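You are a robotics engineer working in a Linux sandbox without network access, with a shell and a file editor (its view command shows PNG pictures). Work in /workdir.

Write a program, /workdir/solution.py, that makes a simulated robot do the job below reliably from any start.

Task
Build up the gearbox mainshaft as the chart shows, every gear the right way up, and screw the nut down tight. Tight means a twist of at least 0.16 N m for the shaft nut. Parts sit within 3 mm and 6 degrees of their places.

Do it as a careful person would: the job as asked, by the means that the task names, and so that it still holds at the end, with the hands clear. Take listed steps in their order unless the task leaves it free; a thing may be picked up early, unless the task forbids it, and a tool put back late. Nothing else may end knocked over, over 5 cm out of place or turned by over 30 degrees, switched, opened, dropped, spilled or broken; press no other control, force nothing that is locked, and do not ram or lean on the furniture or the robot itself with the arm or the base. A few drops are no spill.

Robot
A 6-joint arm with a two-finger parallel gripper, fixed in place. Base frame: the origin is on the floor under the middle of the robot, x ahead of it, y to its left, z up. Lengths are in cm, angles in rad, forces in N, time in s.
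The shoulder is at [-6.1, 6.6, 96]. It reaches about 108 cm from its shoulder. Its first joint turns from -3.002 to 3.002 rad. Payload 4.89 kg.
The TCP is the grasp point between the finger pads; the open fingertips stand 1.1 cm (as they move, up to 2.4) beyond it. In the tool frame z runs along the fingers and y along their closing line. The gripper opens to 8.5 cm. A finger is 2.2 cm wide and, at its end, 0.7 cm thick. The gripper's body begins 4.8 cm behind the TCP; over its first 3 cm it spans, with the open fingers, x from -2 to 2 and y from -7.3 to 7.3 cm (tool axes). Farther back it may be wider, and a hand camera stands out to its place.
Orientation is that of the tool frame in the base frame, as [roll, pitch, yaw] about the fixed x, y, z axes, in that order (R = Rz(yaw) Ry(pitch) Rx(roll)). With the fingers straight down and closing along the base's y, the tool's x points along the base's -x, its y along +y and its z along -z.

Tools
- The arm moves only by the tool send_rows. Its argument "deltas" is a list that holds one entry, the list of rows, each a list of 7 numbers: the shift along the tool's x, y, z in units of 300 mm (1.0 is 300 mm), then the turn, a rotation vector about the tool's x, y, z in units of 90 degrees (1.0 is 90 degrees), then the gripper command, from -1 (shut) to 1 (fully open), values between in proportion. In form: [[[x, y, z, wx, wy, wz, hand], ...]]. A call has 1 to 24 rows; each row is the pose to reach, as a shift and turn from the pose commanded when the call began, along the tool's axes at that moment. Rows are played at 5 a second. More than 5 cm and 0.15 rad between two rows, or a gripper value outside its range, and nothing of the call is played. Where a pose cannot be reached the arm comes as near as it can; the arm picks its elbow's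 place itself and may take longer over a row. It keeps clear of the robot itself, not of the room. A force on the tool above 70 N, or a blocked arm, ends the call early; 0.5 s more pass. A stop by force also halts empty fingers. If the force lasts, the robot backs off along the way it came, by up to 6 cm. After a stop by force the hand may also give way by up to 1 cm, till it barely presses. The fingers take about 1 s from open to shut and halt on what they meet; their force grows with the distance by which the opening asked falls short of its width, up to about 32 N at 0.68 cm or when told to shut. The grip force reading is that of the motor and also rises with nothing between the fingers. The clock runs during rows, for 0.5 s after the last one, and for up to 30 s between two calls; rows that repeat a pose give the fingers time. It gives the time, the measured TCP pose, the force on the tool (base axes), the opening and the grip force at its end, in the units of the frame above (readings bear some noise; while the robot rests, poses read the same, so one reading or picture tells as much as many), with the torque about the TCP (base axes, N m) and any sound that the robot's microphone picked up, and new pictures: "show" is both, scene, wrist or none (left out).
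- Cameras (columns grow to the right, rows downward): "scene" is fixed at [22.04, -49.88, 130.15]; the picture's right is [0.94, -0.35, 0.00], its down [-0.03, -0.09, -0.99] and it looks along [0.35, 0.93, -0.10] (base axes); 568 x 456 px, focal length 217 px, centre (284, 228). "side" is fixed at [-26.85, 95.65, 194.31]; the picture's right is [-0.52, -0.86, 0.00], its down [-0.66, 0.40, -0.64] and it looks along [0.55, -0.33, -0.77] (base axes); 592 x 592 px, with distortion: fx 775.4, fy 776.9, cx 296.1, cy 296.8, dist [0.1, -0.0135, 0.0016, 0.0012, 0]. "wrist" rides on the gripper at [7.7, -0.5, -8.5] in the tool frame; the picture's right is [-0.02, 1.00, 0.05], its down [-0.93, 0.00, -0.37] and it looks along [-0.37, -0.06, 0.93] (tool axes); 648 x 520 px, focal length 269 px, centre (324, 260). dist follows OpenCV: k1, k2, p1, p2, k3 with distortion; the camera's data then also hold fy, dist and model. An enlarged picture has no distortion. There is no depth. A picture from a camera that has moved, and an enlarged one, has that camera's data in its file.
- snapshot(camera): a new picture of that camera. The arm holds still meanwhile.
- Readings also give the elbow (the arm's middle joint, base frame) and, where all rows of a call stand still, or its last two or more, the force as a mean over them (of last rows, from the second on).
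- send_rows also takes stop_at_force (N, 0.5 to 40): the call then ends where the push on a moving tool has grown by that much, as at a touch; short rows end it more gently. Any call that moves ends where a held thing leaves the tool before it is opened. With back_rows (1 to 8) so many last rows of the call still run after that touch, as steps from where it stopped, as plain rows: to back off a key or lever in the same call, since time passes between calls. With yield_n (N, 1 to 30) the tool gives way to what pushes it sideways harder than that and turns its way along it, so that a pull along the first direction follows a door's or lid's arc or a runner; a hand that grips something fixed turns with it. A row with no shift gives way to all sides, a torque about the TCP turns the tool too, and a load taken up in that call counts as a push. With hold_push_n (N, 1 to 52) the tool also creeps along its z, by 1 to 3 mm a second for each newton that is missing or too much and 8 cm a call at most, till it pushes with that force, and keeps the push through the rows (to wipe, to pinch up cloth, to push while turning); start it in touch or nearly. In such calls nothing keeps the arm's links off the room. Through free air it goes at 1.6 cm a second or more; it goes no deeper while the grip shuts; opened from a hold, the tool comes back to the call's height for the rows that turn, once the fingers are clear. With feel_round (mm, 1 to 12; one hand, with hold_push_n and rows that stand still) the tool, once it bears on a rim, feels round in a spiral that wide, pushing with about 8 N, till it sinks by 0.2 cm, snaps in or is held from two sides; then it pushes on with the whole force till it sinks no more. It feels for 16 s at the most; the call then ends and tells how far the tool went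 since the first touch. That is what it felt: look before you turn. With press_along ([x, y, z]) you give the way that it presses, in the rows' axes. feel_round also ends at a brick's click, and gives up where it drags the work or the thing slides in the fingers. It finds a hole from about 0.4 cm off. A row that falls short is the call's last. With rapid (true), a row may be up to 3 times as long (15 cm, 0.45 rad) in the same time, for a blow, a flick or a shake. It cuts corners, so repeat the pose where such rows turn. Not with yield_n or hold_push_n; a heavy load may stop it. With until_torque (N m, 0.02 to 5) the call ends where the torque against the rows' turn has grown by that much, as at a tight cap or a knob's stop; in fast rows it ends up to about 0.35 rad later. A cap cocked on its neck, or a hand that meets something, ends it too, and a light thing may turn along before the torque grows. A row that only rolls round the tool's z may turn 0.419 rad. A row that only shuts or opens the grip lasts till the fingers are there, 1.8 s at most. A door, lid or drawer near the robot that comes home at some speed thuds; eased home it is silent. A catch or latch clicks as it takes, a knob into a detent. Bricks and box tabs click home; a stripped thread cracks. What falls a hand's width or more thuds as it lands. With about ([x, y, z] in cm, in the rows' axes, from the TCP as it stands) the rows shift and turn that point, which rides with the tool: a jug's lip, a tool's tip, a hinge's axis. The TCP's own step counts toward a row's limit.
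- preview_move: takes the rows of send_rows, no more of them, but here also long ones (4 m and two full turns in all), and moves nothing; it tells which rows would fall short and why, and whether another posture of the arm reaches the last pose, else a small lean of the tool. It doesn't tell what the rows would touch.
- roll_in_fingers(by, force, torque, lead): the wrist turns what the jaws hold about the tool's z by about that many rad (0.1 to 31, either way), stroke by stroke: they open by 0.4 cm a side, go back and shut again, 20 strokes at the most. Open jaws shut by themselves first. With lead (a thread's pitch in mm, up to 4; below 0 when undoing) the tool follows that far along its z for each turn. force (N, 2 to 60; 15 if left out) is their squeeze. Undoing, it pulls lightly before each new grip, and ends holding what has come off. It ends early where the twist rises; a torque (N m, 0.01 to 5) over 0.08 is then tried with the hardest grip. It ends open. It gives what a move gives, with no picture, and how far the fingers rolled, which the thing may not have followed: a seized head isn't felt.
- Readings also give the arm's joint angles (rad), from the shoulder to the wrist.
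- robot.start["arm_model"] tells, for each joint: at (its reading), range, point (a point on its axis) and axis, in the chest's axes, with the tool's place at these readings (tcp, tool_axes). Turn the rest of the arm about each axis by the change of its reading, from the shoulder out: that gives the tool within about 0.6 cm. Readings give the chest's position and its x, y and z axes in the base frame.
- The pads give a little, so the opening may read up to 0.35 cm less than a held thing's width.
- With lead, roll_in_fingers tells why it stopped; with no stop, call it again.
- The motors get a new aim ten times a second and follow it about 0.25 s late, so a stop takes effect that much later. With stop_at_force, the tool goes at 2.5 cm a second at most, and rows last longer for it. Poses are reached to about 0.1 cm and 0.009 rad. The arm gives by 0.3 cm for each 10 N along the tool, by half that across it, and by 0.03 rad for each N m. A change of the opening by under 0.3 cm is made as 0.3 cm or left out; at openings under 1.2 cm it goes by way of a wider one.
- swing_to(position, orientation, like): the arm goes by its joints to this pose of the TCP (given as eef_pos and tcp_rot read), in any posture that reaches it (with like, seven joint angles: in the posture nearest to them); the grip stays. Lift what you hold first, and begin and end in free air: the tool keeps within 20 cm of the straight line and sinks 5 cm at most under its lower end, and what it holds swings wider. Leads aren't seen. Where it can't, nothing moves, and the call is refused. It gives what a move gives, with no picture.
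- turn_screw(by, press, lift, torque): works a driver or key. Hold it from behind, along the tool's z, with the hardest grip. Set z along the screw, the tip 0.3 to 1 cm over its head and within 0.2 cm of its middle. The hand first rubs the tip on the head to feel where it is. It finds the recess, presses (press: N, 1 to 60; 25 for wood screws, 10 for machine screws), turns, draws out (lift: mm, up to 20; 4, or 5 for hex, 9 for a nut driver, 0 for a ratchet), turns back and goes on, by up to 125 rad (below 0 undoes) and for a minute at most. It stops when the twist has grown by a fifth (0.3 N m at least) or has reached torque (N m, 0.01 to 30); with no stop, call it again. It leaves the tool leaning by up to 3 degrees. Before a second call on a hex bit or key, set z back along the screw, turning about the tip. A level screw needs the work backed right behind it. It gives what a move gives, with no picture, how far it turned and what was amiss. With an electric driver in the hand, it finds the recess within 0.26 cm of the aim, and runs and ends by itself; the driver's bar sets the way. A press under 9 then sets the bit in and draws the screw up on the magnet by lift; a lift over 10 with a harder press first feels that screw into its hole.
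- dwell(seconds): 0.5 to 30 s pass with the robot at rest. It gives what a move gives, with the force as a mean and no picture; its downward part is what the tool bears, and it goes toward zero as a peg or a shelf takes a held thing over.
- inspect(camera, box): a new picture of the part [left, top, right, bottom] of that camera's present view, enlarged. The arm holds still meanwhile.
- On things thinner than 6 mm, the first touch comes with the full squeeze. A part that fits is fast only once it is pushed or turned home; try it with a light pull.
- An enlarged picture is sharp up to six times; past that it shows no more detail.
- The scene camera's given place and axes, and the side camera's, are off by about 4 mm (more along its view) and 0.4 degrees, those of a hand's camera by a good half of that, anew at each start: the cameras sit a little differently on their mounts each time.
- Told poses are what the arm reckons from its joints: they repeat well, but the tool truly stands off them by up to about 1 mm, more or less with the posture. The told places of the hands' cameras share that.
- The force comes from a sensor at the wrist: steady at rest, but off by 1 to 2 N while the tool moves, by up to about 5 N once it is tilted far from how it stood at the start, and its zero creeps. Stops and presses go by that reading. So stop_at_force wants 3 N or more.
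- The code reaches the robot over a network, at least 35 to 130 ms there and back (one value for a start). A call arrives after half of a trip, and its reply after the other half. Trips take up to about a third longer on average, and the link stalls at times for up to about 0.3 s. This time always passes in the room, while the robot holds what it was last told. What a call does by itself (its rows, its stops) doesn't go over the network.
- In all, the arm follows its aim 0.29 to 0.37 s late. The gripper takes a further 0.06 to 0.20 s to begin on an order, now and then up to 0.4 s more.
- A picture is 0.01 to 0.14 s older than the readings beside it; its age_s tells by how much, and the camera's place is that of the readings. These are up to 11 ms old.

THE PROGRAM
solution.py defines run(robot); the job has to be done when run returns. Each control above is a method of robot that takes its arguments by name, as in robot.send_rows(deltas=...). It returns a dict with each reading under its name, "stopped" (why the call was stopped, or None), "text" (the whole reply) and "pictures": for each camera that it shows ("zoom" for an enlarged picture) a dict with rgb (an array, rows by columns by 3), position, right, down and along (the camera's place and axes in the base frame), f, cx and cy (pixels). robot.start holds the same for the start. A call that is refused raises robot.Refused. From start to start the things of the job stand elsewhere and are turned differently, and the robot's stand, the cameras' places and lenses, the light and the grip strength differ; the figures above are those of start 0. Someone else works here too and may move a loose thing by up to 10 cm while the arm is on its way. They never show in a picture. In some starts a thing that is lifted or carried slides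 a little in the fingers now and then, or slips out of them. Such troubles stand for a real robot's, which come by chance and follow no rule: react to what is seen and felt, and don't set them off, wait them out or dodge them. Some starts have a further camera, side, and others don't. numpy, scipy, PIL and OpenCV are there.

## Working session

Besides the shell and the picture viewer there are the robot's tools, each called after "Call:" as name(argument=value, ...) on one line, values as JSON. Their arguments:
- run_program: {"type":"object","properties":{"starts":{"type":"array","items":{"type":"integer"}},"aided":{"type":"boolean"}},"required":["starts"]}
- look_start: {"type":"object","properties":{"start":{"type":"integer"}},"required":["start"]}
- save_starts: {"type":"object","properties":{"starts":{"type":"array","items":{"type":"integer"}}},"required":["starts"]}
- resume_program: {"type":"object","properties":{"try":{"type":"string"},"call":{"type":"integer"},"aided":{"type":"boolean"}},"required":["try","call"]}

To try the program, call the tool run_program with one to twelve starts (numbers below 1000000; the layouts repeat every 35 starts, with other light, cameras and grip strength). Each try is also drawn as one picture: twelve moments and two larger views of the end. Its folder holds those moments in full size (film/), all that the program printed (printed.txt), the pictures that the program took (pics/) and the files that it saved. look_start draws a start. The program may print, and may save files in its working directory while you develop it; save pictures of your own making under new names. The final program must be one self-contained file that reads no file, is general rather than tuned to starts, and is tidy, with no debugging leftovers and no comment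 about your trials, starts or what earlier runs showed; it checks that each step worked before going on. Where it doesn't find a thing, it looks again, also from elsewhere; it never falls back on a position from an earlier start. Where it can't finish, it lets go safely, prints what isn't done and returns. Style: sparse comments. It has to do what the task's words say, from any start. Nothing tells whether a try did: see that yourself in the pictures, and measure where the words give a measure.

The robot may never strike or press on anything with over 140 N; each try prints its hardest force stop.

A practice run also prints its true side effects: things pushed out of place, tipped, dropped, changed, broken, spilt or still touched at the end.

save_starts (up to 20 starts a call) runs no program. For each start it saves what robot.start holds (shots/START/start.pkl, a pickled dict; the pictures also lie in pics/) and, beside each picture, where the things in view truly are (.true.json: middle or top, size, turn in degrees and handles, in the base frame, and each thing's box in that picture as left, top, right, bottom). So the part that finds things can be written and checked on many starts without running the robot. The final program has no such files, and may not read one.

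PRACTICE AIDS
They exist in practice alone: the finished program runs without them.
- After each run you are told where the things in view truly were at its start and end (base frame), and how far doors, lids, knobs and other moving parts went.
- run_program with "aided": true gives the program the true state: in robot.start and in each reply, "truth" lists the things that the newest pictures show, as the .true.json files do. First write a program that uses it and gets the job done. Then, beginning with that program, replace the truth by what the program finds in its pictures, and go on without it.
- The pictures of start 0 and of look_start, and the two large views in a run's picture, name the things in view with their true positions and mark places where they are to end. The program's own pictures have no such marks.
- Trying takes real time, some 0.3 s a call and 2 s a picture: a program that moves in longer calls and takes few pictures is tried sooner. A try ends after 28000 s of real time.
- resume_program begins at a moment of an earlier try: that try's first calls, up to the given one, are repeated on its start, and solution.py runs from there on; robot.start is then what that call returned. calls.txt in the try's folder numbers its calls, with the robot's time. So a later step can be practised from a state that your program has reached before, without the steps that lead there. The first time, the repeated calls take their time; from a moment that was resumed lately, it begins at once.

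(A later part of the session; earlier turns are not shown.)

```bash
cd /workdir && cat dev/parts.py; cat /tmp/c.py
```

```text
class Kind:
    """A part's shape, and its grip: width, height of the pads' low corner and of the contact over the foot."""

    def __init__(self, name, profile, grip, teeth=None, hexagon=False, inverted=False):
        self.name, self.grip, self.teeth, self.inverted = name, grip, teeth, inverted
        self.shape = Lathe(profile, hexagon)
        self.bore, self.radius, self.height = self.shape.profile[:, 0].min(), *self.shape.profile[:, :2].max(0)

    def entry(self, seat):
        """The height at which the bore gets snug, and its play on the shaft just above."""
        if self.bore < 1:
            return 27.55, 0.
        height = 21.7 if self.bore < 1.3 else 14.35 if self.bore < 1.5 else seat + (3.4 if self.bore < 2 else 0.55)
        return height, self.bore - (0.8 if height > 21 else 1.2 if height > 14 else 1.4)


def bore(radius, height, bevel=0.12):
    return [(radius + bevel, 0, 1), (radius, bevel, 0.5), (radius, height - bevel, 0.5), (radius + bevel, height, 1)]


def ring(inner, outer, height, bevel=0.1, seal=()):
    return (bore(inner, height, bevel) + [(r, height, 1) for r in seal] + [(outer, height - 0.03, 1), (outer, 0.03, 0.4)]
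            + [(r, 0, 1) for r in seal[::-1]])


def plain_gear(inner, boss, outer):
    return bore(inner, 2.2) + [(boss, 2.18, 1), (boss, 1.2, 0.4), (outer, 1.2, -1), (outer, 0, -1)]


def cone_gear(outer):
    return bore(1.725, 3.4) + [(2.045, 3.4, 1), (2.25, 3.1, 0.3), (2.25, 2.55, 0.3), (2.6, 2.5, -1), (2.6, 2.2, -1),
                               (outer, 2.2, -1), (outer, 0.85, -1), (2.3, 0.85, 0.4), (2.3, 0.02, 1)]


def mirrored(profile):
    height = max(z for _, z, _ in profile)
    points = [(r, height - z, weight) for r, z, weight in profile]
    return points[3::-1] + points[:3:-1]


HUB = [(1.545, 0.3, 1), (1.425, 0.42, 0.5), (1.425, 1.38, 0.5), (1.545, 1.5, 1), (2.855, 1.5, 0.4), (2.855, 1.68, 0.4),
       (2.97, 1.8, 1), (3.2, 1.8, 1), (3.2, 1.3, 0.3), (3.05, 1.3, -1), (3.05, 0.5, -1), (3.2, 0.5, 0.3), (3.2, 0, 0.4),
       (2.855, 0, -1), (2.855, 0.3, -1)]
KINDS = {kind.name: kind for kind in (
    Kind('large bearing', ring(1.425, 2.9, 1.4, 0.12, (1.905, 2.52)), (5.8, 0.15, 0.8)),
    Kind('thrust washer', ring(1.425, 2.4, 0.4), (4.8, -0.5, 0.2)),
    Kind('gear bush', ring(1.425, 1.7, 3.4, 0.07), (3.4, 0.9, 2.2)),
    Kind('first gear', cone_gear(4.55), (4.5, 2.58, 2.9), teeth=41),
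    Kind('baulk ring', bore(2.3, 0.8, 0.1) + [(2.65, 0.77, 1), (2.65, 0.4, -1), (2.65, 0.03, 0.4)], (5.3, 0.1, 0.5)),
    Kind('synchro hub', HUB, (6.4, 0.15, 1.)),
    Kind('second gear', mirrored(cone_gear(3.95)), (7.85, 0.6, 1.9), teeth=35),
    Kind('third gear', plain_gear(1.225, 2., 3.55), (7.05, 0.15, 0.7), teeth=32),
    Kind('wide spacer', ring(1.225, 1.6, 1.6), (3.2, 0.15, 0.9)),
    Kind('fourth gear', plain_gear(1.225, 2., 3.05), (6.05, 0.15, 0.7), teeth=27),
    Kind('blue shim', ring(1.225, 1.9, 0.4), (3.8, -0.45, 0.2)),
    Kind('small bearing', ring(1.225, 2.35, 1.2, 0.12, (1.7, 1.975)), (4.7, 0.15, 0.7)),
    Kind('narrow spacer', ring(0.825, 1.4, 1.), (2.8, 0.15, 0.6)),
    Kind('fifth gear', plain_gear(0.825, 1.6, 2.55), (5.05, 0.15, 0.7), teeth=23),
    Kind('lock washer', ring(0.825, 1.5, 0.4), (3., -0.3, 0.2)),
    Kind('shaft nut', [(0.82, 0, 0.4), (0.82, 1.3, 1), (1.35, 1.3, 1), (1.35, 0, 0.4)], (2.7, 0.3, 0.8), hexagon=True))}
UPTURNED = [Kind(name, mirrored(KINDS[name].shape.profile.tolist()), grip, KINDS[name].teeth, inverted=True) for name, grip in (
    ('first gear', (4.6, 2.62, 3.)), ('second gear', (7.85, 0.6, 1.55)), ('third gear', (7.05, 0.7, 1.55)),
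    ('fourth gear', (6.05, 0.7, 1.55)), ('fifth gear', (5.05, 0.7, 1.55)))]
FORMS = [*KINDS.values(), *UPTURNED]

# The chart's order, with the height over the bench at which each part comes to rest.
CHART = [('large bearing', 4.4), ('thrust washer', 5.8), ('gear bush', 6.2), ('first gear', 6.2), ('baulk ring', 8.75),
         ('synchro hub', 9.3), ('baulk ring', 10.8), ('gear bush', 10.8), ('second gear', 10.8), ('thrust washer', 14.2),
         ('third gear', 14.6), ('wide spacer', 16.8), ('fourth gear', 18.4), ('blue shim', 20.6), ('small bearing', 21.),
         ('narrow spacer', 22.2), ('fifth gear', 23.2), ('lock washer', 25.4), ('shaft nut', 26.9)]
NUT_HOME, NUT_PITCH, NUT_TORQUE = 26., 1.5, 0.3
SHAFT = Lathe([(0, 28, 0), (0.5, 28, 1), (0.8, 27.55, 0), (0.8, 25.8, 1), (0.8, 22.2, 0.3), (1.2, 21.7, 0), (1.2, 14.6, 0.3),
               (1.4, 14.35, 0), (1.4, 4.4, 0.3), (2, 4.4, -1), (2, 2.5, -1), (3.58, 2.5, 0.3), (3.58, 1.2, -1), (0, 1.2, 0)])
SHAFT_TOP = 28.
PLATE = 12., 15., 0.85
RAIL_TOP = 1.2
LEVEL = np.eye(3)


def turned(angle, tilt=0.):
    return Rot.from_euler('yz', [tilt, angle]).as_matrix()


STANCES = [turned(angle, tilt) for tilt in np.linspace(0, np.pi / 2, 8)
           for angle in np.linspace(0, 2 * np.pi, int(28 * np.sin(tilt)) + 1, endpoint=False)]


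class Thing:
    """A part with the place of its foot and its axes; askew if it doesn't lie flat on the bench or on a rail."""

    def __init__(self, kind, p, R=LEVEL, askew=False):
        self.kind, self.p, self.R, self.askew = kind, p, R, askew
        self.match = self.evidence = 0.

    @property
    def middle(self):
        return self.p + self.R[:, 2] * self.kind.height / 2

    def points(self):
        return self.p + np.vstack([r * circle(24) + z * UP for r, z, _ in self.kind.shape.profile]) @ self.R.T

    def reverse(self):
        """Takes the other face for the foot."""
        self.kind, self.p, self.R = KINDS[self.kind.name], self.p + self.kind.height * self.R[:, 2], self.R @ turned(0, np.pi)

    def play(self, height, tilt=0.):
        """How far the pose of a part at rest may be off."""
        tilt = max(tilt, 0.05 * (self.kind.height < 0.5))
        return [1, 1, height + tilt, tilt, tilt, self.kind.shape.hexagon]

    def search(self, view, shifts, slack):
        support = self.kind.shape.support(view, self.p, self.R, shifts, slack)
        self.p, self.match = self.p + shifts[support.argmax()], support.max()
        return self

    def fit(self, view, freedom, reaches):
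        self.p, self.R, _, _ = self.kind.shape.fit([view], self.p, self.R, freedom, reaches)
        return self.judge(view)

    def settle(self, view):
        """Refines a rough pose whose tilt is in doubt too."""
        kind, best, shifts = self.kind, self, sheet(np.zeros(3), 0.24, 0.08).reshape(-1, 3) @ view.axes.T
        for step in (0.12, 0.06):
            frames = [best.R @ Rot.from_rotvec(step * way).as_matrix() for way in (0 * UP, *circle(6))]
            frames += [best.R @ turned(angle) for angle in np.radians([15, 30, 45]) if kind.shape.hexagon]
            best = max((Thing(kind, best.middle - R[:, 2] * kind.height / 2, R).search(view, shifts, 0.06) for R in frames), key=lambda thing: thing.match)
        return best.fit(view, best.play(0.6, 0.15), (0.16, 0.12, 0.08, 0.05))

    def count_teeth(self, view):
        """How plainly the rim shows this gear's number of teeth; the gaps may look dark on the near side and bright on the far."""
        n, profile, eye = self.kind.teeth, self.kind.shape.profile, (view.eye - self.p) @ self.R
        rim = profile[profile[:, 0].argmax(), 1] * UP + (self.kind.radius - 0.2) * circle(256)
        waves = np.fft.rfft(view.tones(self.p + rim @ (self.R @ turned(np.arctan2(eye[1], eye[0]))).T)[0], axis=0)
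        share = np.linalg.norm([waves[n], (waves[n - 1] + waves[n + 1]) / np.sqrt(2)]) / (np.linalg.norm(waves[18:48]) + 1e-3)
        return np.clip((share ** 2 - 0.3) / 0.4, 0, 1)

    def judge(self, view):
        """Sets match, the share of the outline that the picture shows, and evidence, which also grows with its length."""
        kind = self.kind
        _, pixels, normals, weights, _ = kind.shape.seen(view, self.p, self.R)
        if len(pixels) < 40:
            self.match = self.evidence = 0.
            return self
        tolerance = np.hypot(0.6, 0.03 * view.scale(self.p))
        offset, _ = view.nearest_edges(pixels, normals, np.full(len(pixels), 2 * tolerance))
        spots = pixels + offset[:, None] * normals
        across, along = (np.linalg.norm(np.log(view.sample(spots + 1.3 * way) / view.sample(spots - 1.3 * way)), axis=-1) / 1.7
                         for way in (normals, normals[:, ::-1] * [1, -1]))
        votes = saturate(np.maximum(across - along, 0)) / (1 + (offset / tolerance) ** 4)
        if kind.teeth and (view.eye - self.p) @ self.R[:, 2] > 15:
            votes, weights = np.r_[votes, self.count_teeth(view)], np.r_[weights, 150]
        self.match, self.evidence = votes @ weights / weights.sum(), (votes - 0.35) @ weights / 72
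        return self


def edge_field(view, points):
    """The edges over a sheet of points, as complex numbers of twice their normal's angle."""
    tones, shown = view.tones(points)
    dy, dx = np.gradient(cv2.GaussianBlur(tones, (0, 0), 0.6), axis=(0, 1))
    slope = (dx + 1j * dy) ** 2
    power = np.abs(slope).sum(-1) + 1e-9
    return shown * slope.sum(-1) / power * saturate(np.sqrt(power))


def round_spots(view, centre, half):
    """Middles of the circles that a square of the bench shows, the plainest first."""
    pitch = 0.06
    points = sheet(centre + 1.8 * UP, half, pitch)
    field, response = edge_field(view, points), 0
    for radius in (0.87, 1.28, 1.48, 1.64, 1.78, 2., 2.35, 2.95):
        x, y, _ = np.moveaxis(sheet(np.zeros(3), radius + 0.08, pitch), -1, 0)
        kernel = annulus(radius - 0.08, radius + 0.08, pitch) * np.exp(2j * np.arctan2(y, x))
        response = np.maximum(response, spread(field.real, kernel.real) + spread(field.imag, kernel.imag))
    peaks = (response > 0.25) & (response == cv2.dilate(response, np.ones((15, 15))))
    return points[peaks][np.argsort(-response[peaks])]


def identify(view, spot, bench, kinds=FORMS):
    """The part, lying flat on the bench or on a rail, that best explains the view round a spot."""
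    ray, shifts = (spot - view.eye) / (spot - view.eye)[2], sheet(np.zeros(3), 0.48, 0.08).reshape(-1, 3)
    things = [Thing(kind, spot + (bench + base + kind.height - spot[2]) * ray - kind.height * UP, turned(angle)).search(view, shifts, 0.05)
              for kind in kinds for base in ((0, RAIL_TOP) if kind.height < 0.5 else (0,))
              for angle in (np.radians([0, 15, 30, 45]) if kind.shape.hexagon else (0,))]
    best = max(thing.match for thing in things)
    things = [thing.fit(view, thing.play(0.04), (0.12, 0.08, 0.05)) for thing in things if thing.match >= 0.7 * best]
    return max(things, key=lambda thing: thing.evidence - 0.4 * thing.kind.inverted)


def tumbled(view, name, centres, half):
    """Poses, at any tilt and the likeliest first, that the named part may have in squares round the centres."""
    pitch, margin, found = 0.18, 40, []
    for centre in centres:
        level = centre + 1.5 * UP
        size = 2 * round(half / pitch) + 1
        field = edge_field(view, sheet(level, (size // 2 + margin) * pitch, pitch / 3))
        maps = np.float32([cv2.dilate(np.maximum((field * 1j ** (-k / 2)).real, 0), annulus(0, 2.3, 1).astype(bool).view(np.uint8))
                           for k in range(8)])[:, ::3, ::3]
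        windows = np.lib.stride_tricks.sliding_window_view(maps - 0.5 * np.roll(maps, 4, axis=0), (size, size), axis=(1, 2))
        things, scores = [], []
        for kind, R in itertools.product([kind for kind in FORMS if kind.name == name], STANCES):
            R = R @ turned(np.pi / 6) if kind.shape.hexagon else R
            p = centre + (kind.radius * abs(R[2, 0]) + kind.height / 2 * R[2, 2]) * UP - kind.height / 2 * R[:, 2]
            points, tangents, weights, _ = kind.shape.outline((view.eye - p) @ R, 36)
            rays = p - view.eye + np.array([points, points + 0.01 * tangents]) @ R.T
            spots = (rays / rays[..., 2:] * (level - view.eye)[2] + view.eye - level) @ [1, 1j, 0] / pitch
            bins = np.int32(np.round(np.angle((spots[1] - spots[0]) * 1j) * 8 / np.pi)) % 8
            rows, columns = np.int32(np.clip(np.round([spots[0].imag, spots[0].real]) + margin, 0, 2 * margin))
            things.append((kind, p, R))
            scores.append(np.tensordot(np.float32(weights), windows[bins, rows, columns], 1) / (weights.sum() + 20))
        scores = np.array(scores)
        best = scores.max(0)
        for row, column in np.argwhere(best == cv2.dilate(best, np.ones((9, 9)))):
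            near = np.s_[max(row - 3, 0):row + 4, max(column - 3, 0):column + 4]
            shifts, local = sheet(np.zeros(3), size // 2 * pitch, pitch)[near].reshape(-1, 3), scores[(..., *near)].reshape(len(things), -1)
            found.append((best[row, column], [Thing(things[k][0], things[k][1] + shifts[local[k].argmax()], things[k][2])
                                              for k in np.argsort(-local.max(1))[:6]]))
    things = [thing.settle(view) for _, group in sorted(found, key=lambda peak: -peak[0])[:2 + len(centres)] for thing in group]
    return sorted(things, key=lambda thing: -thing.evidence)


def locate(views, name, spot, half):
    """Poses of the named part near a spot, by how well two views agree on them."""
    things = []
    for first, second in (views, views[::-1]):
        flat = [identify(first, middle, spot[2], [kind]) for middle in round_spots(first, spot, half + 3.5)[:2] for kind in FORMS if kind.name == name]
        for rough in [thing for thing in flat if thing.match > 0.6] + tumbled(first, name, [spot], half)[:8]:
            along = np.linspace(-0.1, 0.04, 57)[:, None] * (rough.p - first.eye)
            rough.search(second, along, 0.05)
            p, R, _, _ = rough.kind.shape.fit(views, rough.p, rough.R, rough.play(0.5, 0.15), (0.12, 0.1, 0.08, 0.06, 0.05, 0.04))
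            things.append(min((Thing(rough.kind, p, R, True).judge(view) for view in views), key=lambda thing: thing.evidence))
    return sorted(things, key=lambda thing: -thing.evidence)


def find_held(view, kind, foot, axes):
    """The part between the pads, where it may have slid and tilted."""
    pivot = kind.grip[2] * UP
    shifts = (grid((-0.4, 0.4), (0, 0), (-0.8, 0.8), pitch=0.04) * [2, 1, 1]) @ axes.T
    things = []
    for tilt in np.radians(np.arange(-54, 55, 1.5)):
        R = axes @ turned(0, tilt)
        things.append(Thing(kind, foot + (axes - R) @ pivot, R).search(view, shifts, 0.03))

    def merit(thing):
        return thing.match - 0.1 * np.linalg.norm(thing.p - foot) - 0.3 * abs(thing.R[:, 2] @ axes[:, 0])

    def best(things):
        return max((thing.fit(view, [0.2, 0.05, 0.2, 0, 0.05, 0], (0.15, 0.1, 0.07, 0.05, 0.04, 0.03)) for thing in things), key=merit)

    rough = best(sorted(things, key=merit)[-8:] + things[35:38] + [Thing(kind, foot, axes)])
    return best(Thing(kind, rough.p + step * (rough.p + axes @ pivot - view.eye), rough.R) for step in (-0.03, -0.015, 0, 0.015, 0.03))
exec(open('/workdir/dev/off.py').read())
j=rebuild('030',114); b=j.bench; P=np.array([84.3,-28.3,75.26]); F=pickle.load(open('/tmp/F.pkl','rb')); Vs=[V(f,b.mount) for f in F]; c=np.array([86.16,-29.17,b.shaft[2]]); ims=[]
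for v in Vs[:5]: print(_t(identify(v,round_spots(v,c,3)[0],c[2])))
for v in Vs[5:]:
    T=tumbled(v,'shaft nut',[c,*(c+10.5*circle(8))],5.5); T=sorted(T,key=lambda t:-t.evidence-.8*t.R[2,2])
    spots=[]
    for t in T:
        if all(np.linalg.norm(t.middle-s.middle)>1.5 for s in spots): spots.append(t)
    k=[i for i,t in enumerate(spots) if np.linalg.norm(t.middle-P)<2]
    print(v.name,k,[_t(spots[i]) for i in k[:1]],'| best other',next(_t(t) for i,t in enumerate(spots) if i not in k))
t=locate(Vs[-2:],'shaft nut',np.r_[P[:2]+.5,c[2]],2)[0]; print(_t(t),t.middle-P,t.R[2])
montage([overlay(v,t.kind.shape,t.p,t.R) for v in Vs[-2:]],'/tmp/m.png',2,.7)
```

```bash
cd /workdir && cat dev/job.py
```

```text
class Setback(Exception):
    """A step failed in a way that another attempt may mend."""


class Grasp:
    """How the hand holds a part: its lean from the part's axis, and the part's foot in the tool frame.
    tilts are those the part goes through as it is set down: a gear that is upside down is tipped over its teeth."""

    def __init__(self, kind, lean, low, shift=0., width=None, tilts=(0.,)):
        self.kind, self.lean, self.low, self.tilts = kind, lean, low, tilts
        self.width = width or kind.grip[0]
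        self.gape = min(self.width + 1.2, 8.5)
        rise, slope = kind.grip[2] - low, max(np.tan(lean), 1e-3)
        ahead = (min(rise / slope, 2.2 * np.cos(lean)) - rise * slope) / 2 + shift
        self.held = [1.1, 0, tip(self.width)] + np.array([ahead, 0, -low]) @ tool(0, lean)

    def pose(self, foot, axes):
        R = axes @ tool(0, self.lean)
        return foot - R @ self.held, R

    def load(self):
        rim = self.kind.radius * circle(12)
        return self.held + np.vstack([rim, rim + self.kind.height * UP]) @ tool(0, self.lean)


def way_out(axes):
    """As nearly upward as a part can leave the open jaws."""
    way = UP - axes[2, 1] * axes[:, 1]
    return way / np.linalg.norm(way)


class Job:
    def __init__(self, robot):
        self.robot = robot
        self.arm = Arm(robot)
        self.bench = Bench(robot, self.arm)
        self.grasp = None
        self.shunned, self.shoves, self.barred = [], [], []

    @property
    def facing(self):
        """The axes of a part on its way down the shaft."""
        return turned(radial(self.bench.shaft))

    def shaft_clearance(self, grasp, seat):
        body = self.arm.shape(grasp.width)
        p, R = grasp.pose(self.bench.shaft, self.facing)
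        body = p + body[body[:, 2] < -4.7] @ R.T
        return min(self.bench.room.distance(body + z * UP, self.bench.keys()).min() for z in np.arange(seat - 0.2, SHAFT_TOP, 1.))

    def way_up(self, foot, axes):
        """The way to lift a part, and how far."""
        if self.bench.round_shaft(foot):
            return UP, max(7, SHAFT_TOP + 3 + (self.bench.shaft - foot)[2])
        return way_out(axes), 7

    def bench_clearance(self, grasp, foot, axes, thing=None):
        """Room for the hand on its way down to a part."""
        arm, skip = self.arm, ('bench', (thing, 0), (thing, 1))
        p, R = grasp.pose(foot, axes)
        if min((p + arm.shape(width) @ R.T)[:, 2].min() for width in (grasp.width, grasp.gape)) < self.bench.shaft[2] - 0.15:
            return -1.
        up, lift = self.way_up(foot, axes)
        qs = [inverse(p + rise * up, R) for rise in np.linspace(0, lift, int(lift / 3) + 1)]
        if any(q is None or q[2] < 0.25 for q in qs):
            return -1.
        body = arm.shape(grasp.gape)
        return min(arm.clearance(qs[0], grasp.width, skip), *(arm.clearance(q, grasp.gape, skip) for q in qs),
                   (p + body[body[:, 2] < -4.7] @ R.T)[:, 2].min() - self.bench.shaft[2])

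    def grasps(self, kind, seat):
        """Grasps and their worth: with a seat, those that lead toward it; without, any that lift the part."""
        _, low, middle = kind.grip
        if not seat:
            for lean, height, shift in itertools.product(np.radians([0, 15, 30, 46]), {max(low, 0.03), max(middle - 0.2, 0.03)}, (0, 0.6, -0.6)):
                if not shift or lean < 0.3 or (shift > 0 and middle - height > 0.4):
                    yield Grasp(kind, lean, height, shift), -2 * lean - abs(shift) - 0.5 * (height > max(low, 0.03))
        elif kind.inverted and kind.radius > 4.2:
            # Too wide to be held by its teeth, it would swing round its boss; the fingertips brace its face.
            yield Grasp(kind, 0., low, -0.8, tilts=np.linspace(1.19, 1.9, 15)), 0
        elif kind.inverted:
            yield from ((Grasp(kind, lean, low, tilts=(min(1.64 + 1 / kind.radius, lean + 1.22),)), lean) for lean in np.radians([43, 46]))
        else:
            leans = np.radians([] if kind.shape.hexagon else [0, 15, 25, 30, 35, 38, 40, 42, 44, 46])
            for grasp in [Grasp(kind, lean, low) for lean in leans] + [Grasp(kind, 0., max(low, 0.03))]:
                roomy = self.shaft_clearance(grasp, seat)
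                if roomy > 0.4:
                    yield grasp, 1.5 * min(roomy, 1.1) - 0.2 * grasp.lean - 2 * (grasp.low - low)

    def choose_grasp(self, thing, seat):
        """The grasp with most room, and the part's axes as that grasp sees them."""
        hexagon, options = thing.kind.shape.hexagon, []
        base = thing.R if thing.askew or hexagon else turned(radial(thing.p))
        for spin in range(0, 360, 60 if seat else 30) if hexagon else range(-175, 176, 7):
            axes = base @ turned(np.radians(spin))
            if abs(axes[2, 1]) < 0.45:
                options.append((axes, hexagon and spin % 60 > 0, abs(wrap(np.arctan2(-axes[0, 1], axes[1, 1]) - radial(thing.p)))))
        best, choice = -np.inf, None
        for (grasp, worth), (axes, by_corners, turn) in itertools.product(self.grasps(thing.kind, seat), options):
            if by_corners:
                grasp, worth = Grasp(grasp.kind, grasp.lean, grasp.low, 0.4, 1.15 * grasp.width), worth - 2
            R = grasp.pose(thing.p, axes)[1]
            worth -= 0.15 * turn + 3 * abs(axes[2, 1]) + sum(np.trace(R.T @ other) > 2.85 for other in self.shunned)
            free = self.bench_clearance(grasp, thing.p, axes, thing) if worth + 2.1 > best else -1.
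            worth += min(free, 1.5) + min(free, 0.6) + 4 * min(free - 0.2, 0)
            if free > (0.25 if seat else -0.1) and worth > best:
                best, choice = worth, (grasp, axes)
                _o = '  grasp lean %.0f low %.2f turn %.0f free %.2f world %.0f roll %.0f' % (np.degrees(grasp.lean), grasp.low, np.degrees(turn), free, np.degrees(np.arccos(min(1, -R[2, 2]))), np.degrees(np.arcsin(R[2, 1])))  #DEV
        if choice: log(_o, 'direct' if seat else 'staging')  #DEV
        return choice

    def choose_part(self, things, seat):
        """Which part to take and how: for the shaft if there is room, else just to move it."""
        for goal, thing in itertools.product((seat, None), things):
            plan = self.choose_grasp(thing, goal)
            if not plan and abs(thing.R[2, 2]) < 0.3 and not thing.kind.teeth:
                thing.reverse()
                plan = self.choose_grasp(thing, goal)
            if plan:
                return thing, plan, goal is not None
        return things[0], None, False

    def holding(self):
        return self.grasp is not None and abs(self.arm.width - self.grasp.width + 0.15) < 0.45

    def check_hold(self):
        if not self.holding():
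            say('LOST')  #DEV
            raise Setback('it is not in the fingers')

    def foot(self):
        return self.arm.p + self.arm.R @ self.grasp.held

    def height(self):
        return (self.foot() - self.bench.shaft)[2]

    def carry(self, foot, axes):
        arrived = self.arm.travel(*self.grasp.pose(foot, axes))
        self.check_hold()
        if not arrived:
            say('NOT THERE')  #DEV
            raise Setback('the arm was stopped')

    def pick(self, thing, grasp, axes):
        arm, bench, kind = self.arm, self.bench, thing.kind
        up, rise = self.way_up(thing.p, axes)
        arm.opening = grasp.gape
        self.shunned.append(grasp.pose(thing.p, axes)[1])
        if not arm.travel(*grasp.pose(thing.p + rise * up, axes), rest=4):
            raise Setback('the arm was stopped')
        if rise > 7 and not arm.line(*grasp.pose(thing.p + 7 * up, axes), stop_at_force=8):
            raise Setback('the hand met something')
        view = bench.zoom(thing.p, kind.radius + 1, kind.height)
        seen = Thing(kind, thing.p, thing.R).search(view, sheet(np.zeros(3), 0.8, 0.08).reshape(-1, 3), 0.05)
        seen.fit(view, [0.1, 0.1, 0.1, 0, 0, 0] if thing.askew else seen.play(0.1), (0.12, 0.08, 0.05, 0.04))
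        log('  look', seen.p - thing.p, 'm %.2f' % seen.match, true(kind, seen.middle - kind.height / 2 * UP))  #DEV
        bench.forget(thing)
        if seen.match < 0.47 or np.linalg.norm(seen.p - thing.p) > 0.6:
            raise Setback('it is not where it lay')
        arm.line(*grasp.pose(seen.p + (max(kind.height - grasp.low, 3) + 0.6) * up, axes), step=2.)
        arm.line(*grasp.pose(seen.p - 0.03 * up, axes), step=0.4, stop_at_force=8)
        say('down %s' % ((arm.p + arm.R @ grasp.held - seen.p) @ axes))  #DEV
        if (arm.p + arm.R @ grasp.held - seen.p) @ up > 0.3:
            arm.line(*grasp.pose(seen.p + 7 * up, axes))
            raise Setback('the hand met something')
        self.grasp = grasp
        arm.jaws(grasp.width - 1.)
        say('shut')  #DEV
        self.check_hold()
        arm.load = grasp.load()
        if bench.round_shaft(thing.p):
            self.draw_up(SHAFT_TOP + 3)
        else:
            arm.line(arm.aim[0] + 6.5 * up, step=2., rest=3 * thing.askew)
        say('lifted')  #DEV
        self.check_hold()
        self.shunned.clear()
        if thing.askew:
            self.look_in_hand(axes)

    def shove(self, thing):
        """Draws a part that can't be grasped toward free room with the shut fingers: by its bore or, if it stands, by its top."""
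        arm, room, kind = self.arm, self.bench.room, thing.kind
        points = thing.points()
        corner, skip, options = np.array([1.1, 0, tip(0)]), ('bench', (thing, 0), (thing, 1)), []
        for way in circle(12):
            gain = room.distance(thing.middle + np.array([[1.5], [3], [5], [7]]) * way, skip)
            spot = (thing.p + max(kind.height - 0.8, 0.1) * thing.R[:, 2] if thing.R[2, 2] > 0.7
                    else points[points[:, 2].argmax()] - 1.6 * way - min(kind.radius, 2) * UP)
            for turn, lean in itertools.product(np.arange(-2, 2.1, 0.5), (0.35, 0.8)):
                R = tool(radial(spot) + turn, lean)
                qs = [inverse(spot + shift - R @ corner, R) for shift in (7 * UP, 3 * UP, 0 * UP, 2.5 * way, 5 * way)]
                if all(q is not None and arm.clearance(q, 0, ('bench', *self.bench.keys())) > 0.1 for q in qs):
                    free = min(arm.clearance(q, 0, skip) for q in qs[:3])
                    options.append((np.minimum(gain, kind.radius + 3).mean() + 2 * min(free, 1) + lean - 0.1 * abs(turn)
                                    - 2 * sum(max(way @ other, 0) for other in self.shoves), spot - R @ corner, R, way))
        self.bench.doubts.append(thing.middle)
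        self.shunned.clear()
        if not options:
            self.bench.forget(thing)
            raise Setback('there is no room to get at it')
        _, p, R, way = max(options, key=lambda option: option[0])
        log('  SHOVE', _t(thing), 'way', way, 'tool', R[:, 2])  #DEV
        self.shoves.append(way)
        arm.jaws(0)
        if not arm.travel(p + 7 * UP, R):
            raise Setback('the arm was stopped')
        self.bench.forget(thing)
        arm.line(p, step=0.3, stop_at_force=5)
        say('  hooked %s' % (arm.p - p))  #DEV
        arm.line(arm.aim[0] + 5 * way, step=0.4, stop_at_force=20)
        say('  shoved %s' % (arm.p - p))  #DEV
        arm.line(arm.aim[0] + 7 * UP, step=2.)

    def let_go(self, backward=False):
        arm = self.arm
        away = -arm.R[:, 2] if backward or self.bench.round_shaft(self.foot()) else way_out(arm.R)
        arm.jaws(self.grasp.gape, rest=3)
        arm.load, self.grasp = np.zeros((0, 3)), None
        arm.line(arm.aim[0] + 7 * away, step=2., rest=2)

    def look_in_hand(self, axes, guided=False):
        """Corrects the grasp by how the part is seen to sit between the pads; one that the shaft guides can't shift aside."""
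        self.check_hold()
        arm, grasp, kind, foot = self.arm, self.grasp, self.grasp.kind, self.foot()
        view = self.bench.zoom(foot - 0.5 * UP, kind.radius + 0.5, kind.height + 1)
        seen = find_held(view, kind, foot, axes)
        tilt = np.arcsin(seen.R[:, 2] @ axes[:, 0])
        log('  in hand', (seen.p - foot) @ axes, 'tilt %.1f m %.2f' % (np.degrees(tilt), seen.match), true(kind, foot), 'SLID' * bool(np.linalg.norm(seen.p - foot) > .2 or abs(tilt) > .03)); keep('hand', view, kind.name, foot, axes)  #DEV
        if seen.match > 0.55:
            shift = (seen.p - foot) * (UP if guided else 1)
            grasp.held = grasp.held + shift @ arm.R
            grasp.low -= shift @ axes[:, 2]
            grasp.lean += tilt * (abs(tilt) > (0.05 if guided else 0.025))
            arm.load = grasp.load()

    def sink(self, base, axes, goal, gentle=(), force=4.5):
        """Lowers the part's foot to a height over the base, slowly near the gentle heights; False at a touch."""
        arm = self.arm
        heights = [(arm.aim[0] + arm.aim[1] @ self.grasp.held - base)[2]]
        start = self.grasp.pose(base + heights[0] * UP, axes)
        if np.linalg.norm(start[0] - arm.aim[0]) > 0.01:
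            arm.line(*start, step=0.3)
        while heights[-1] > goal:
            z = heights[-1]
            heights.append(max(goal, z - 2, *(min(z - 0.1, mark + 0.35) for mark in gentle if z > mark - 0.3)))
        through = arm.send([self.grasp.pose(base + z * UP, axes) for z in heights[1:] + heights[-1:] * 2], stop_at_force=force)
        say('%s z %.2f off %s' % ('sank' if through else 'STOP', (self.foot() - base)[2], ((self.foot() - base) @ axes)[:2]))  #DEV
        self.check_hold()
        return through

    def draw_up(self, height):
        arm = self.arm
        for _ in range(3):
            arm.line(arm.aim[0] + max(height - self.height(), 0) * UP, stop_at_force=25)
            self.check_hold()
            if self.height() > height - 0.3:
                return
        raise Setback('it sticks on the shaft')

    def feel_middle(self, foot, play):
        """Touches the shaft with the near and the far side of the bore; returns the shift to midway between."""
        arm, way, ends, rest = self.arm, self.facing[:, 0], [], self.arm.force
        for sign in (1, -1):
            expected = 2 * play - ends[0] if ends else play
            for reach in expected + np.arange(0.1, 0.75, 0.1):
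                arm.line(*self.grasp.pose(foot + sign * reach * way, self.facing), step=0.3, rest=2)
                self.check_hold()
                log('    probe %+.2f at %+.3f' % (sign * reach, (self.foot() - foot) @ way), (arm.force - rest) @ self.facing)  #DEV
                if sign * (rest - arm.force) @ way > 1.5:
                    break
            ends.append((self.foot() - foot) @ way)
        log('  felt %.3f play %.3f of %.3f' % (np.mean(ends), np.ptp(ends) / 2, play))  #DEV
        return np.mean(ends) * way

    def check_room(self, seat):
        if self.shaft_clearance(self.grasp, seat) < 0.1 or (self.grasp.kind.shape.hexagon and abs(self.grasp.lean) > 0.2):
            raise Setback('it has shifted too far in the fingers')

    def centre(self, seat):
        """Brings the part just above the step that fills its bore; returns the line to aim along from there."""
        axis = self.bench.shaft
        entry, play = self.grasp.kind.entry(seat)
        for _ in range(4):
            self.look_in_hand(self.facing)
            self.check_room(seat)
            if not play:
                return axis
            if self.height() < entry + 1.5:
                axis = axis + self.feel_middle(axis + (entry + 0.9) * UP, play)
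                if self.sink(axis, self.facing, entry + 0.35, (entry + 0.6,)):
                    axis = axis - 0.7 * (self.foot() - axis) * [1, 1, 0]
                return axis
            if not self.sink(axis, self.facing, entry + 0.9):
                self.draw_up(self.height() + 0.6)
        raise Setback('it catches on the shaft')

    def wring(self, foot, stir=0.):
        """Presses the part toward a place with a twist each way, which takes a snug fit down; stir also circles it."""
        sides = (0 * UP, *circle(10), *circle(10)[:6], 0 * UP, 0 * UP)
        self.arm.send([self.grasp.pose(foot + stir * side, turned(0.15 * side[1]) @ self.facing) for side in sides])
        say('  wrung z %.2f' % self.height())  #DEV

    def slide_home(self, axis, seat):
        """Lowers the part to its seat. Where it catches, the hand yields to the side push and stirs it."""
        arm, grasp, kind, axes, rest = self.arm, self.grasp, self.grasp.kind, self.facing, self.arm.force
        entry, catches = kind.entry(seat)[0], []

        def landing():
            return seat + max(-grasp.low, 0.2 * (kind.bore > 2))

        while len(catches) < 3 or catches[-3] - catches[-1] > 0.25:
            entering = kind.height > 1.3 and self.height() > entry - 0.9
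            force = 10 if kind.height > 1.3 and not entering else 4.5
            through = self.sink(axis, axes, entry - 1.2 if entering else seat - 0.5, (entry, entry - 0.35, landing(), seat - 0.2), force)
            if through and entering and self.height() < entry - 0.9:
                continue
            if self.height() > landing() + 0.22:
                self.look_in_hand(axes, guided=True)
            catches.append(self.height())
            pressed = (catches[-1] - 0.2) * UP
            if catches[-1] < landing() + 0.22:
                if landing() == seat and not kind.shape.hexagon:
                    self.wring(axis + pressed)
                return True
            self.check_room(seat)
            arm.line(*grasp.pose(axis + pressed, axes), step=0.2, rest=2)
            say('  pressed z %.2f off %s dF %s' % (self.height(), ((self.foot() - axis) @ axes)[:2], (arm.force - rest) @ axes))  #DEV
            axis = axis + np.clip((arm.force - rest) / STIFFNESS, -0.12, 0.12) * [1, 1, 0]
            if self.height() > catches[-1] - 0.1:
                self.wring(axis + pressed, 0.12)
            arm.line(*grasp.pose(axis + (self.height() + 0.05) * UP, axes), step=0.2)
        return False

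    def thread(self, seat):
        """Carries the held part over the shaft's tip and takes it down to its seat."""
        self.check_room(seat)
        self.carry(self.bench.shaft + (SHAFT_TOP + 2.5) * UP, self.facing)
        self.arm.line(self.arm.aim[0] - 1.2 * UP, rest=2)
        for _ in range(3):
            if self.slide_home(self.centre(seat), seat):
                return
            log('  AGAIN')  #DEV
            self.draw_up(self.grasp.kind.entry(seat)[0] + 1.1)
        raise Setback('it sticks on the shaft')

    def choose_place(self, seat):
        """Where the held part can be set down and grasped afresh, and the poses it goes through there."""
        bench, grasp, kind = self.bench, self.grasp, self.grasp.kind
        tilts = np.array(grasp.tilts if seat else [0.])
        tipping = bool(tilts[0])
        heights = (np.c_[np.sin(tilts), -np.cos(tilts)] @ kind.shape.profile[:, :2].T).max(1)
        runs = tipping * kind.radius * (tilts - 3)

        def laid(place, turn):
            azimuth = radial(place) + turn
            path = [(place + run * heading(azimuth) + height * UP, turned(azimuth, tilt)) for run, height, tilt in zip(runs, heights, tilts)]
            foot, axes = path[0]
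            free = self.bench_clearance(grasp, foot + max(-grasp.low - (foot - bench.shaft)[2], 0) * UP, axes)
            if tipping and free > 0:
                p, R = grasp.pose(foot, axes)
                rocked = foot + (runs[-1] - runs[0]) * heading(azimuth)
                free = min(free, bench.room.distance(p + grasp.load() @ R.T, ('bench',)).min(),
                           *(self.bench_clearance(grasp, rocked - back * R[:, 2], axes) for back in (0, 7)))
            return min(free, 1.5) - 0.05 * abs(abs(turn) - tipping * np.pi / 2), path

        for place in sorted(bench.free_places(kind), key=lambda place: sum(np.linalg.norm(place - other) < 5 for other in self.barred)):
            free, path = max((laid(place, turn) for turn in np.radians(np.arange(-175, 176, 7))), key=lambda option: option[0])
            if free > 0.1 and (not seat or self.choose_grasp(Thing(KINDS[kind.name], place, LEVEL if tipping else path[0][1]), seat)):
                log('  lay down at', place, tipping, 'free %.2f' % free)  #DEV
                return place, path
        raise Trouble('there is no free place to lay it down')

    def lay_down(self, seat):
        arm, kind, tipping = self.arm, self.grasp.kind, bool(seat and self.grasp.tilts[0])
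        if self.bench.round_shaft(self.foot()):
            self.draw_up(SHAFT_TOP + 3)
        place, path = self.choose_place(seat)
        foot, axes = path[0]
        self.barred.append(place)
        self.carry(foot + 6.5 * UP, axes)
        self.barred.pop()
        arm.line(rest=2)
        self.look_in_hand(axes)
        self.sink(foot, axes, -0.7, (0, -0.3), 6 if tipping else 4.5)
        if len(path) > 1:
            # Pressed onto the bench, the rim stays put and the gear swings up between the pads.
            arm.line(arm.aim[0] - 0.5 * UP, step=0.15, rest=2)
            pivots = np.array([foot + kind.grip[2] * axes[:, 2] for foot, axes in path + path[-1:]])
            arm.send([(arm.aim[0] + shift, arm.aim[1]) for shift in pivots - pivots[0]], stop_at_force=25)
            say('rocked')  #DEV
            arm.line(arm.aim[0] + 0.3 * UP, rest=1)
        self.let_go(tipping)
        return place

    def tighten(self):
        """Grasps the nut afresh, squarely over the shaft, and runs it down till it resists."""
        arm, shaft, kind = self.arm, self.bench.shaft, self.grasp.kind
        height, self.grasp = self.height(), Grasp(kind, 0., kind.grip[1])
        arm.jaws(self.grasp.gape)
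        for _ in range(5):
            azimuth = np.arctan2(-arm.R[0, 1], arm.R[1, 1])
            arm.line(*self.grasp.pose(shaft + max(height, NUT_HOME) * UP, turned(azimuth)), step=0.3, rest=2)
            reply = arm.read(self.robot.roll_in_fingers(by=22, lead=NUT_PITCH, torque=NUT_TORQUE))
            arm.aim, height = (arm.p, arm.R), self.height()
            say('rolled z %.2f' % height)  #DEV
            if 'rose to the torque' in reply['text']:
                return True
        return False

    def fit_part(self, name, seat, count):
        """Fits one part, of which count lie about; mends what goes wrong on the way."""
        bench, kind, near = self.bench, KINDS[name], self.bench.shaft
        self.shunned, self.shoves, bench.doubts = [], [], []
        for attempt in range(20):
            log('=====', name, seat)  #DEV
            try:
                fell = len(self.arm.load) > 0 and not self.holding()
                if self.holding():
                    near = self.lay_down(seat)
                    bench.size_up(name, near, seat)
                elif self.grasp:
                    near = self.foot()
                    self.let_go()
                    log('   lost at', near, 'now', true(kind, near, self.robot))  #DEV
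                if attempt and (fell or bench.round_shaft(near)) and not kind.shape.hexagon and bench.seated(kind, seat):
                    return
                if fell:
                    bench.check_chart()
                bench.seek([name] * count, near, seat)
                things = sorted(bench.named(name), key=lambda thing: np.linalg.norm(thing.p - near))
                things = [thing for thing in things if thing.askew] or things
                if not things:
                    raise Trouble('it was not found')
                if np.linalg.norm(things[0].p - bench.shaft - seat * UP) < 0.24 and things[0].R[2, 2] > 0.997 and not kind.shape.hexagon:
                    return bench.forget(things[0])
                thing, plan, direct = self.choose_part(things, seat)
                near = thing.p
                if not plan or len(self.shunned) > 2:
                    self.shove(thing)
                    continue
                self.pick(thing, *plan)
                if direct and not thing.kind.inverted:
                    self.thread(seat)
                    tight = not kind.shape.hexagon or self.tighten()
                    self.let_go()
                    if bench.seated(kind, NUT_HOME if kind.shape.hexagon else seat) and tight:
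                        return
                    if kind.shape.hexagon:
                        raise Trouble('it did not go down tight')
                    near = bench.shaft
            except (Setback, Blocked) as setback:
                print(f'{name}: {setback}; trying again')
                log('SETBACK', setback)  #DEV
        raise Trouble('it could not be fitted')

    def withdraw(self):
        """Frees the hand and takes it clear."""
        arm = self.arm
        try:
            if self.holding():
                self.lay_down(None)
        except (Setback, Blocked, Trouble):
            if self.holding():
                arm.line(arm.aim[0] - self.height() * UP, stop_at_force=6)
        if self.grasp:
            self.let_go()
        arm.line(arm.aim[0] - 6 * arm.R[:, 2] + 4 * UP, stop_at_force=15)


def run(robot):
    job, steps = Job(robot), list(CHART)
    try:
        job.bench.find_shaft()
        job.bench.survey()
        while steps:
            name, seat = steps[0]
            job.fit_part(name, seat, sum(name == other for other, _ in steps))
            job.bench.add_to_stack(KINDS[name], seat)
            steps.pop(0)
        print('The mainshaft is built up and its nut is tight.')
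    except (Trouble, Blocked, robot.Refused) as trouble:
        print(f'Stopped at the {steps[0][0]}: {trouble}. Not done: {", ".join(name for name, _ in steps)}.')
        log(_tb.format_exc())  #DEV
    job.withdraw()
```

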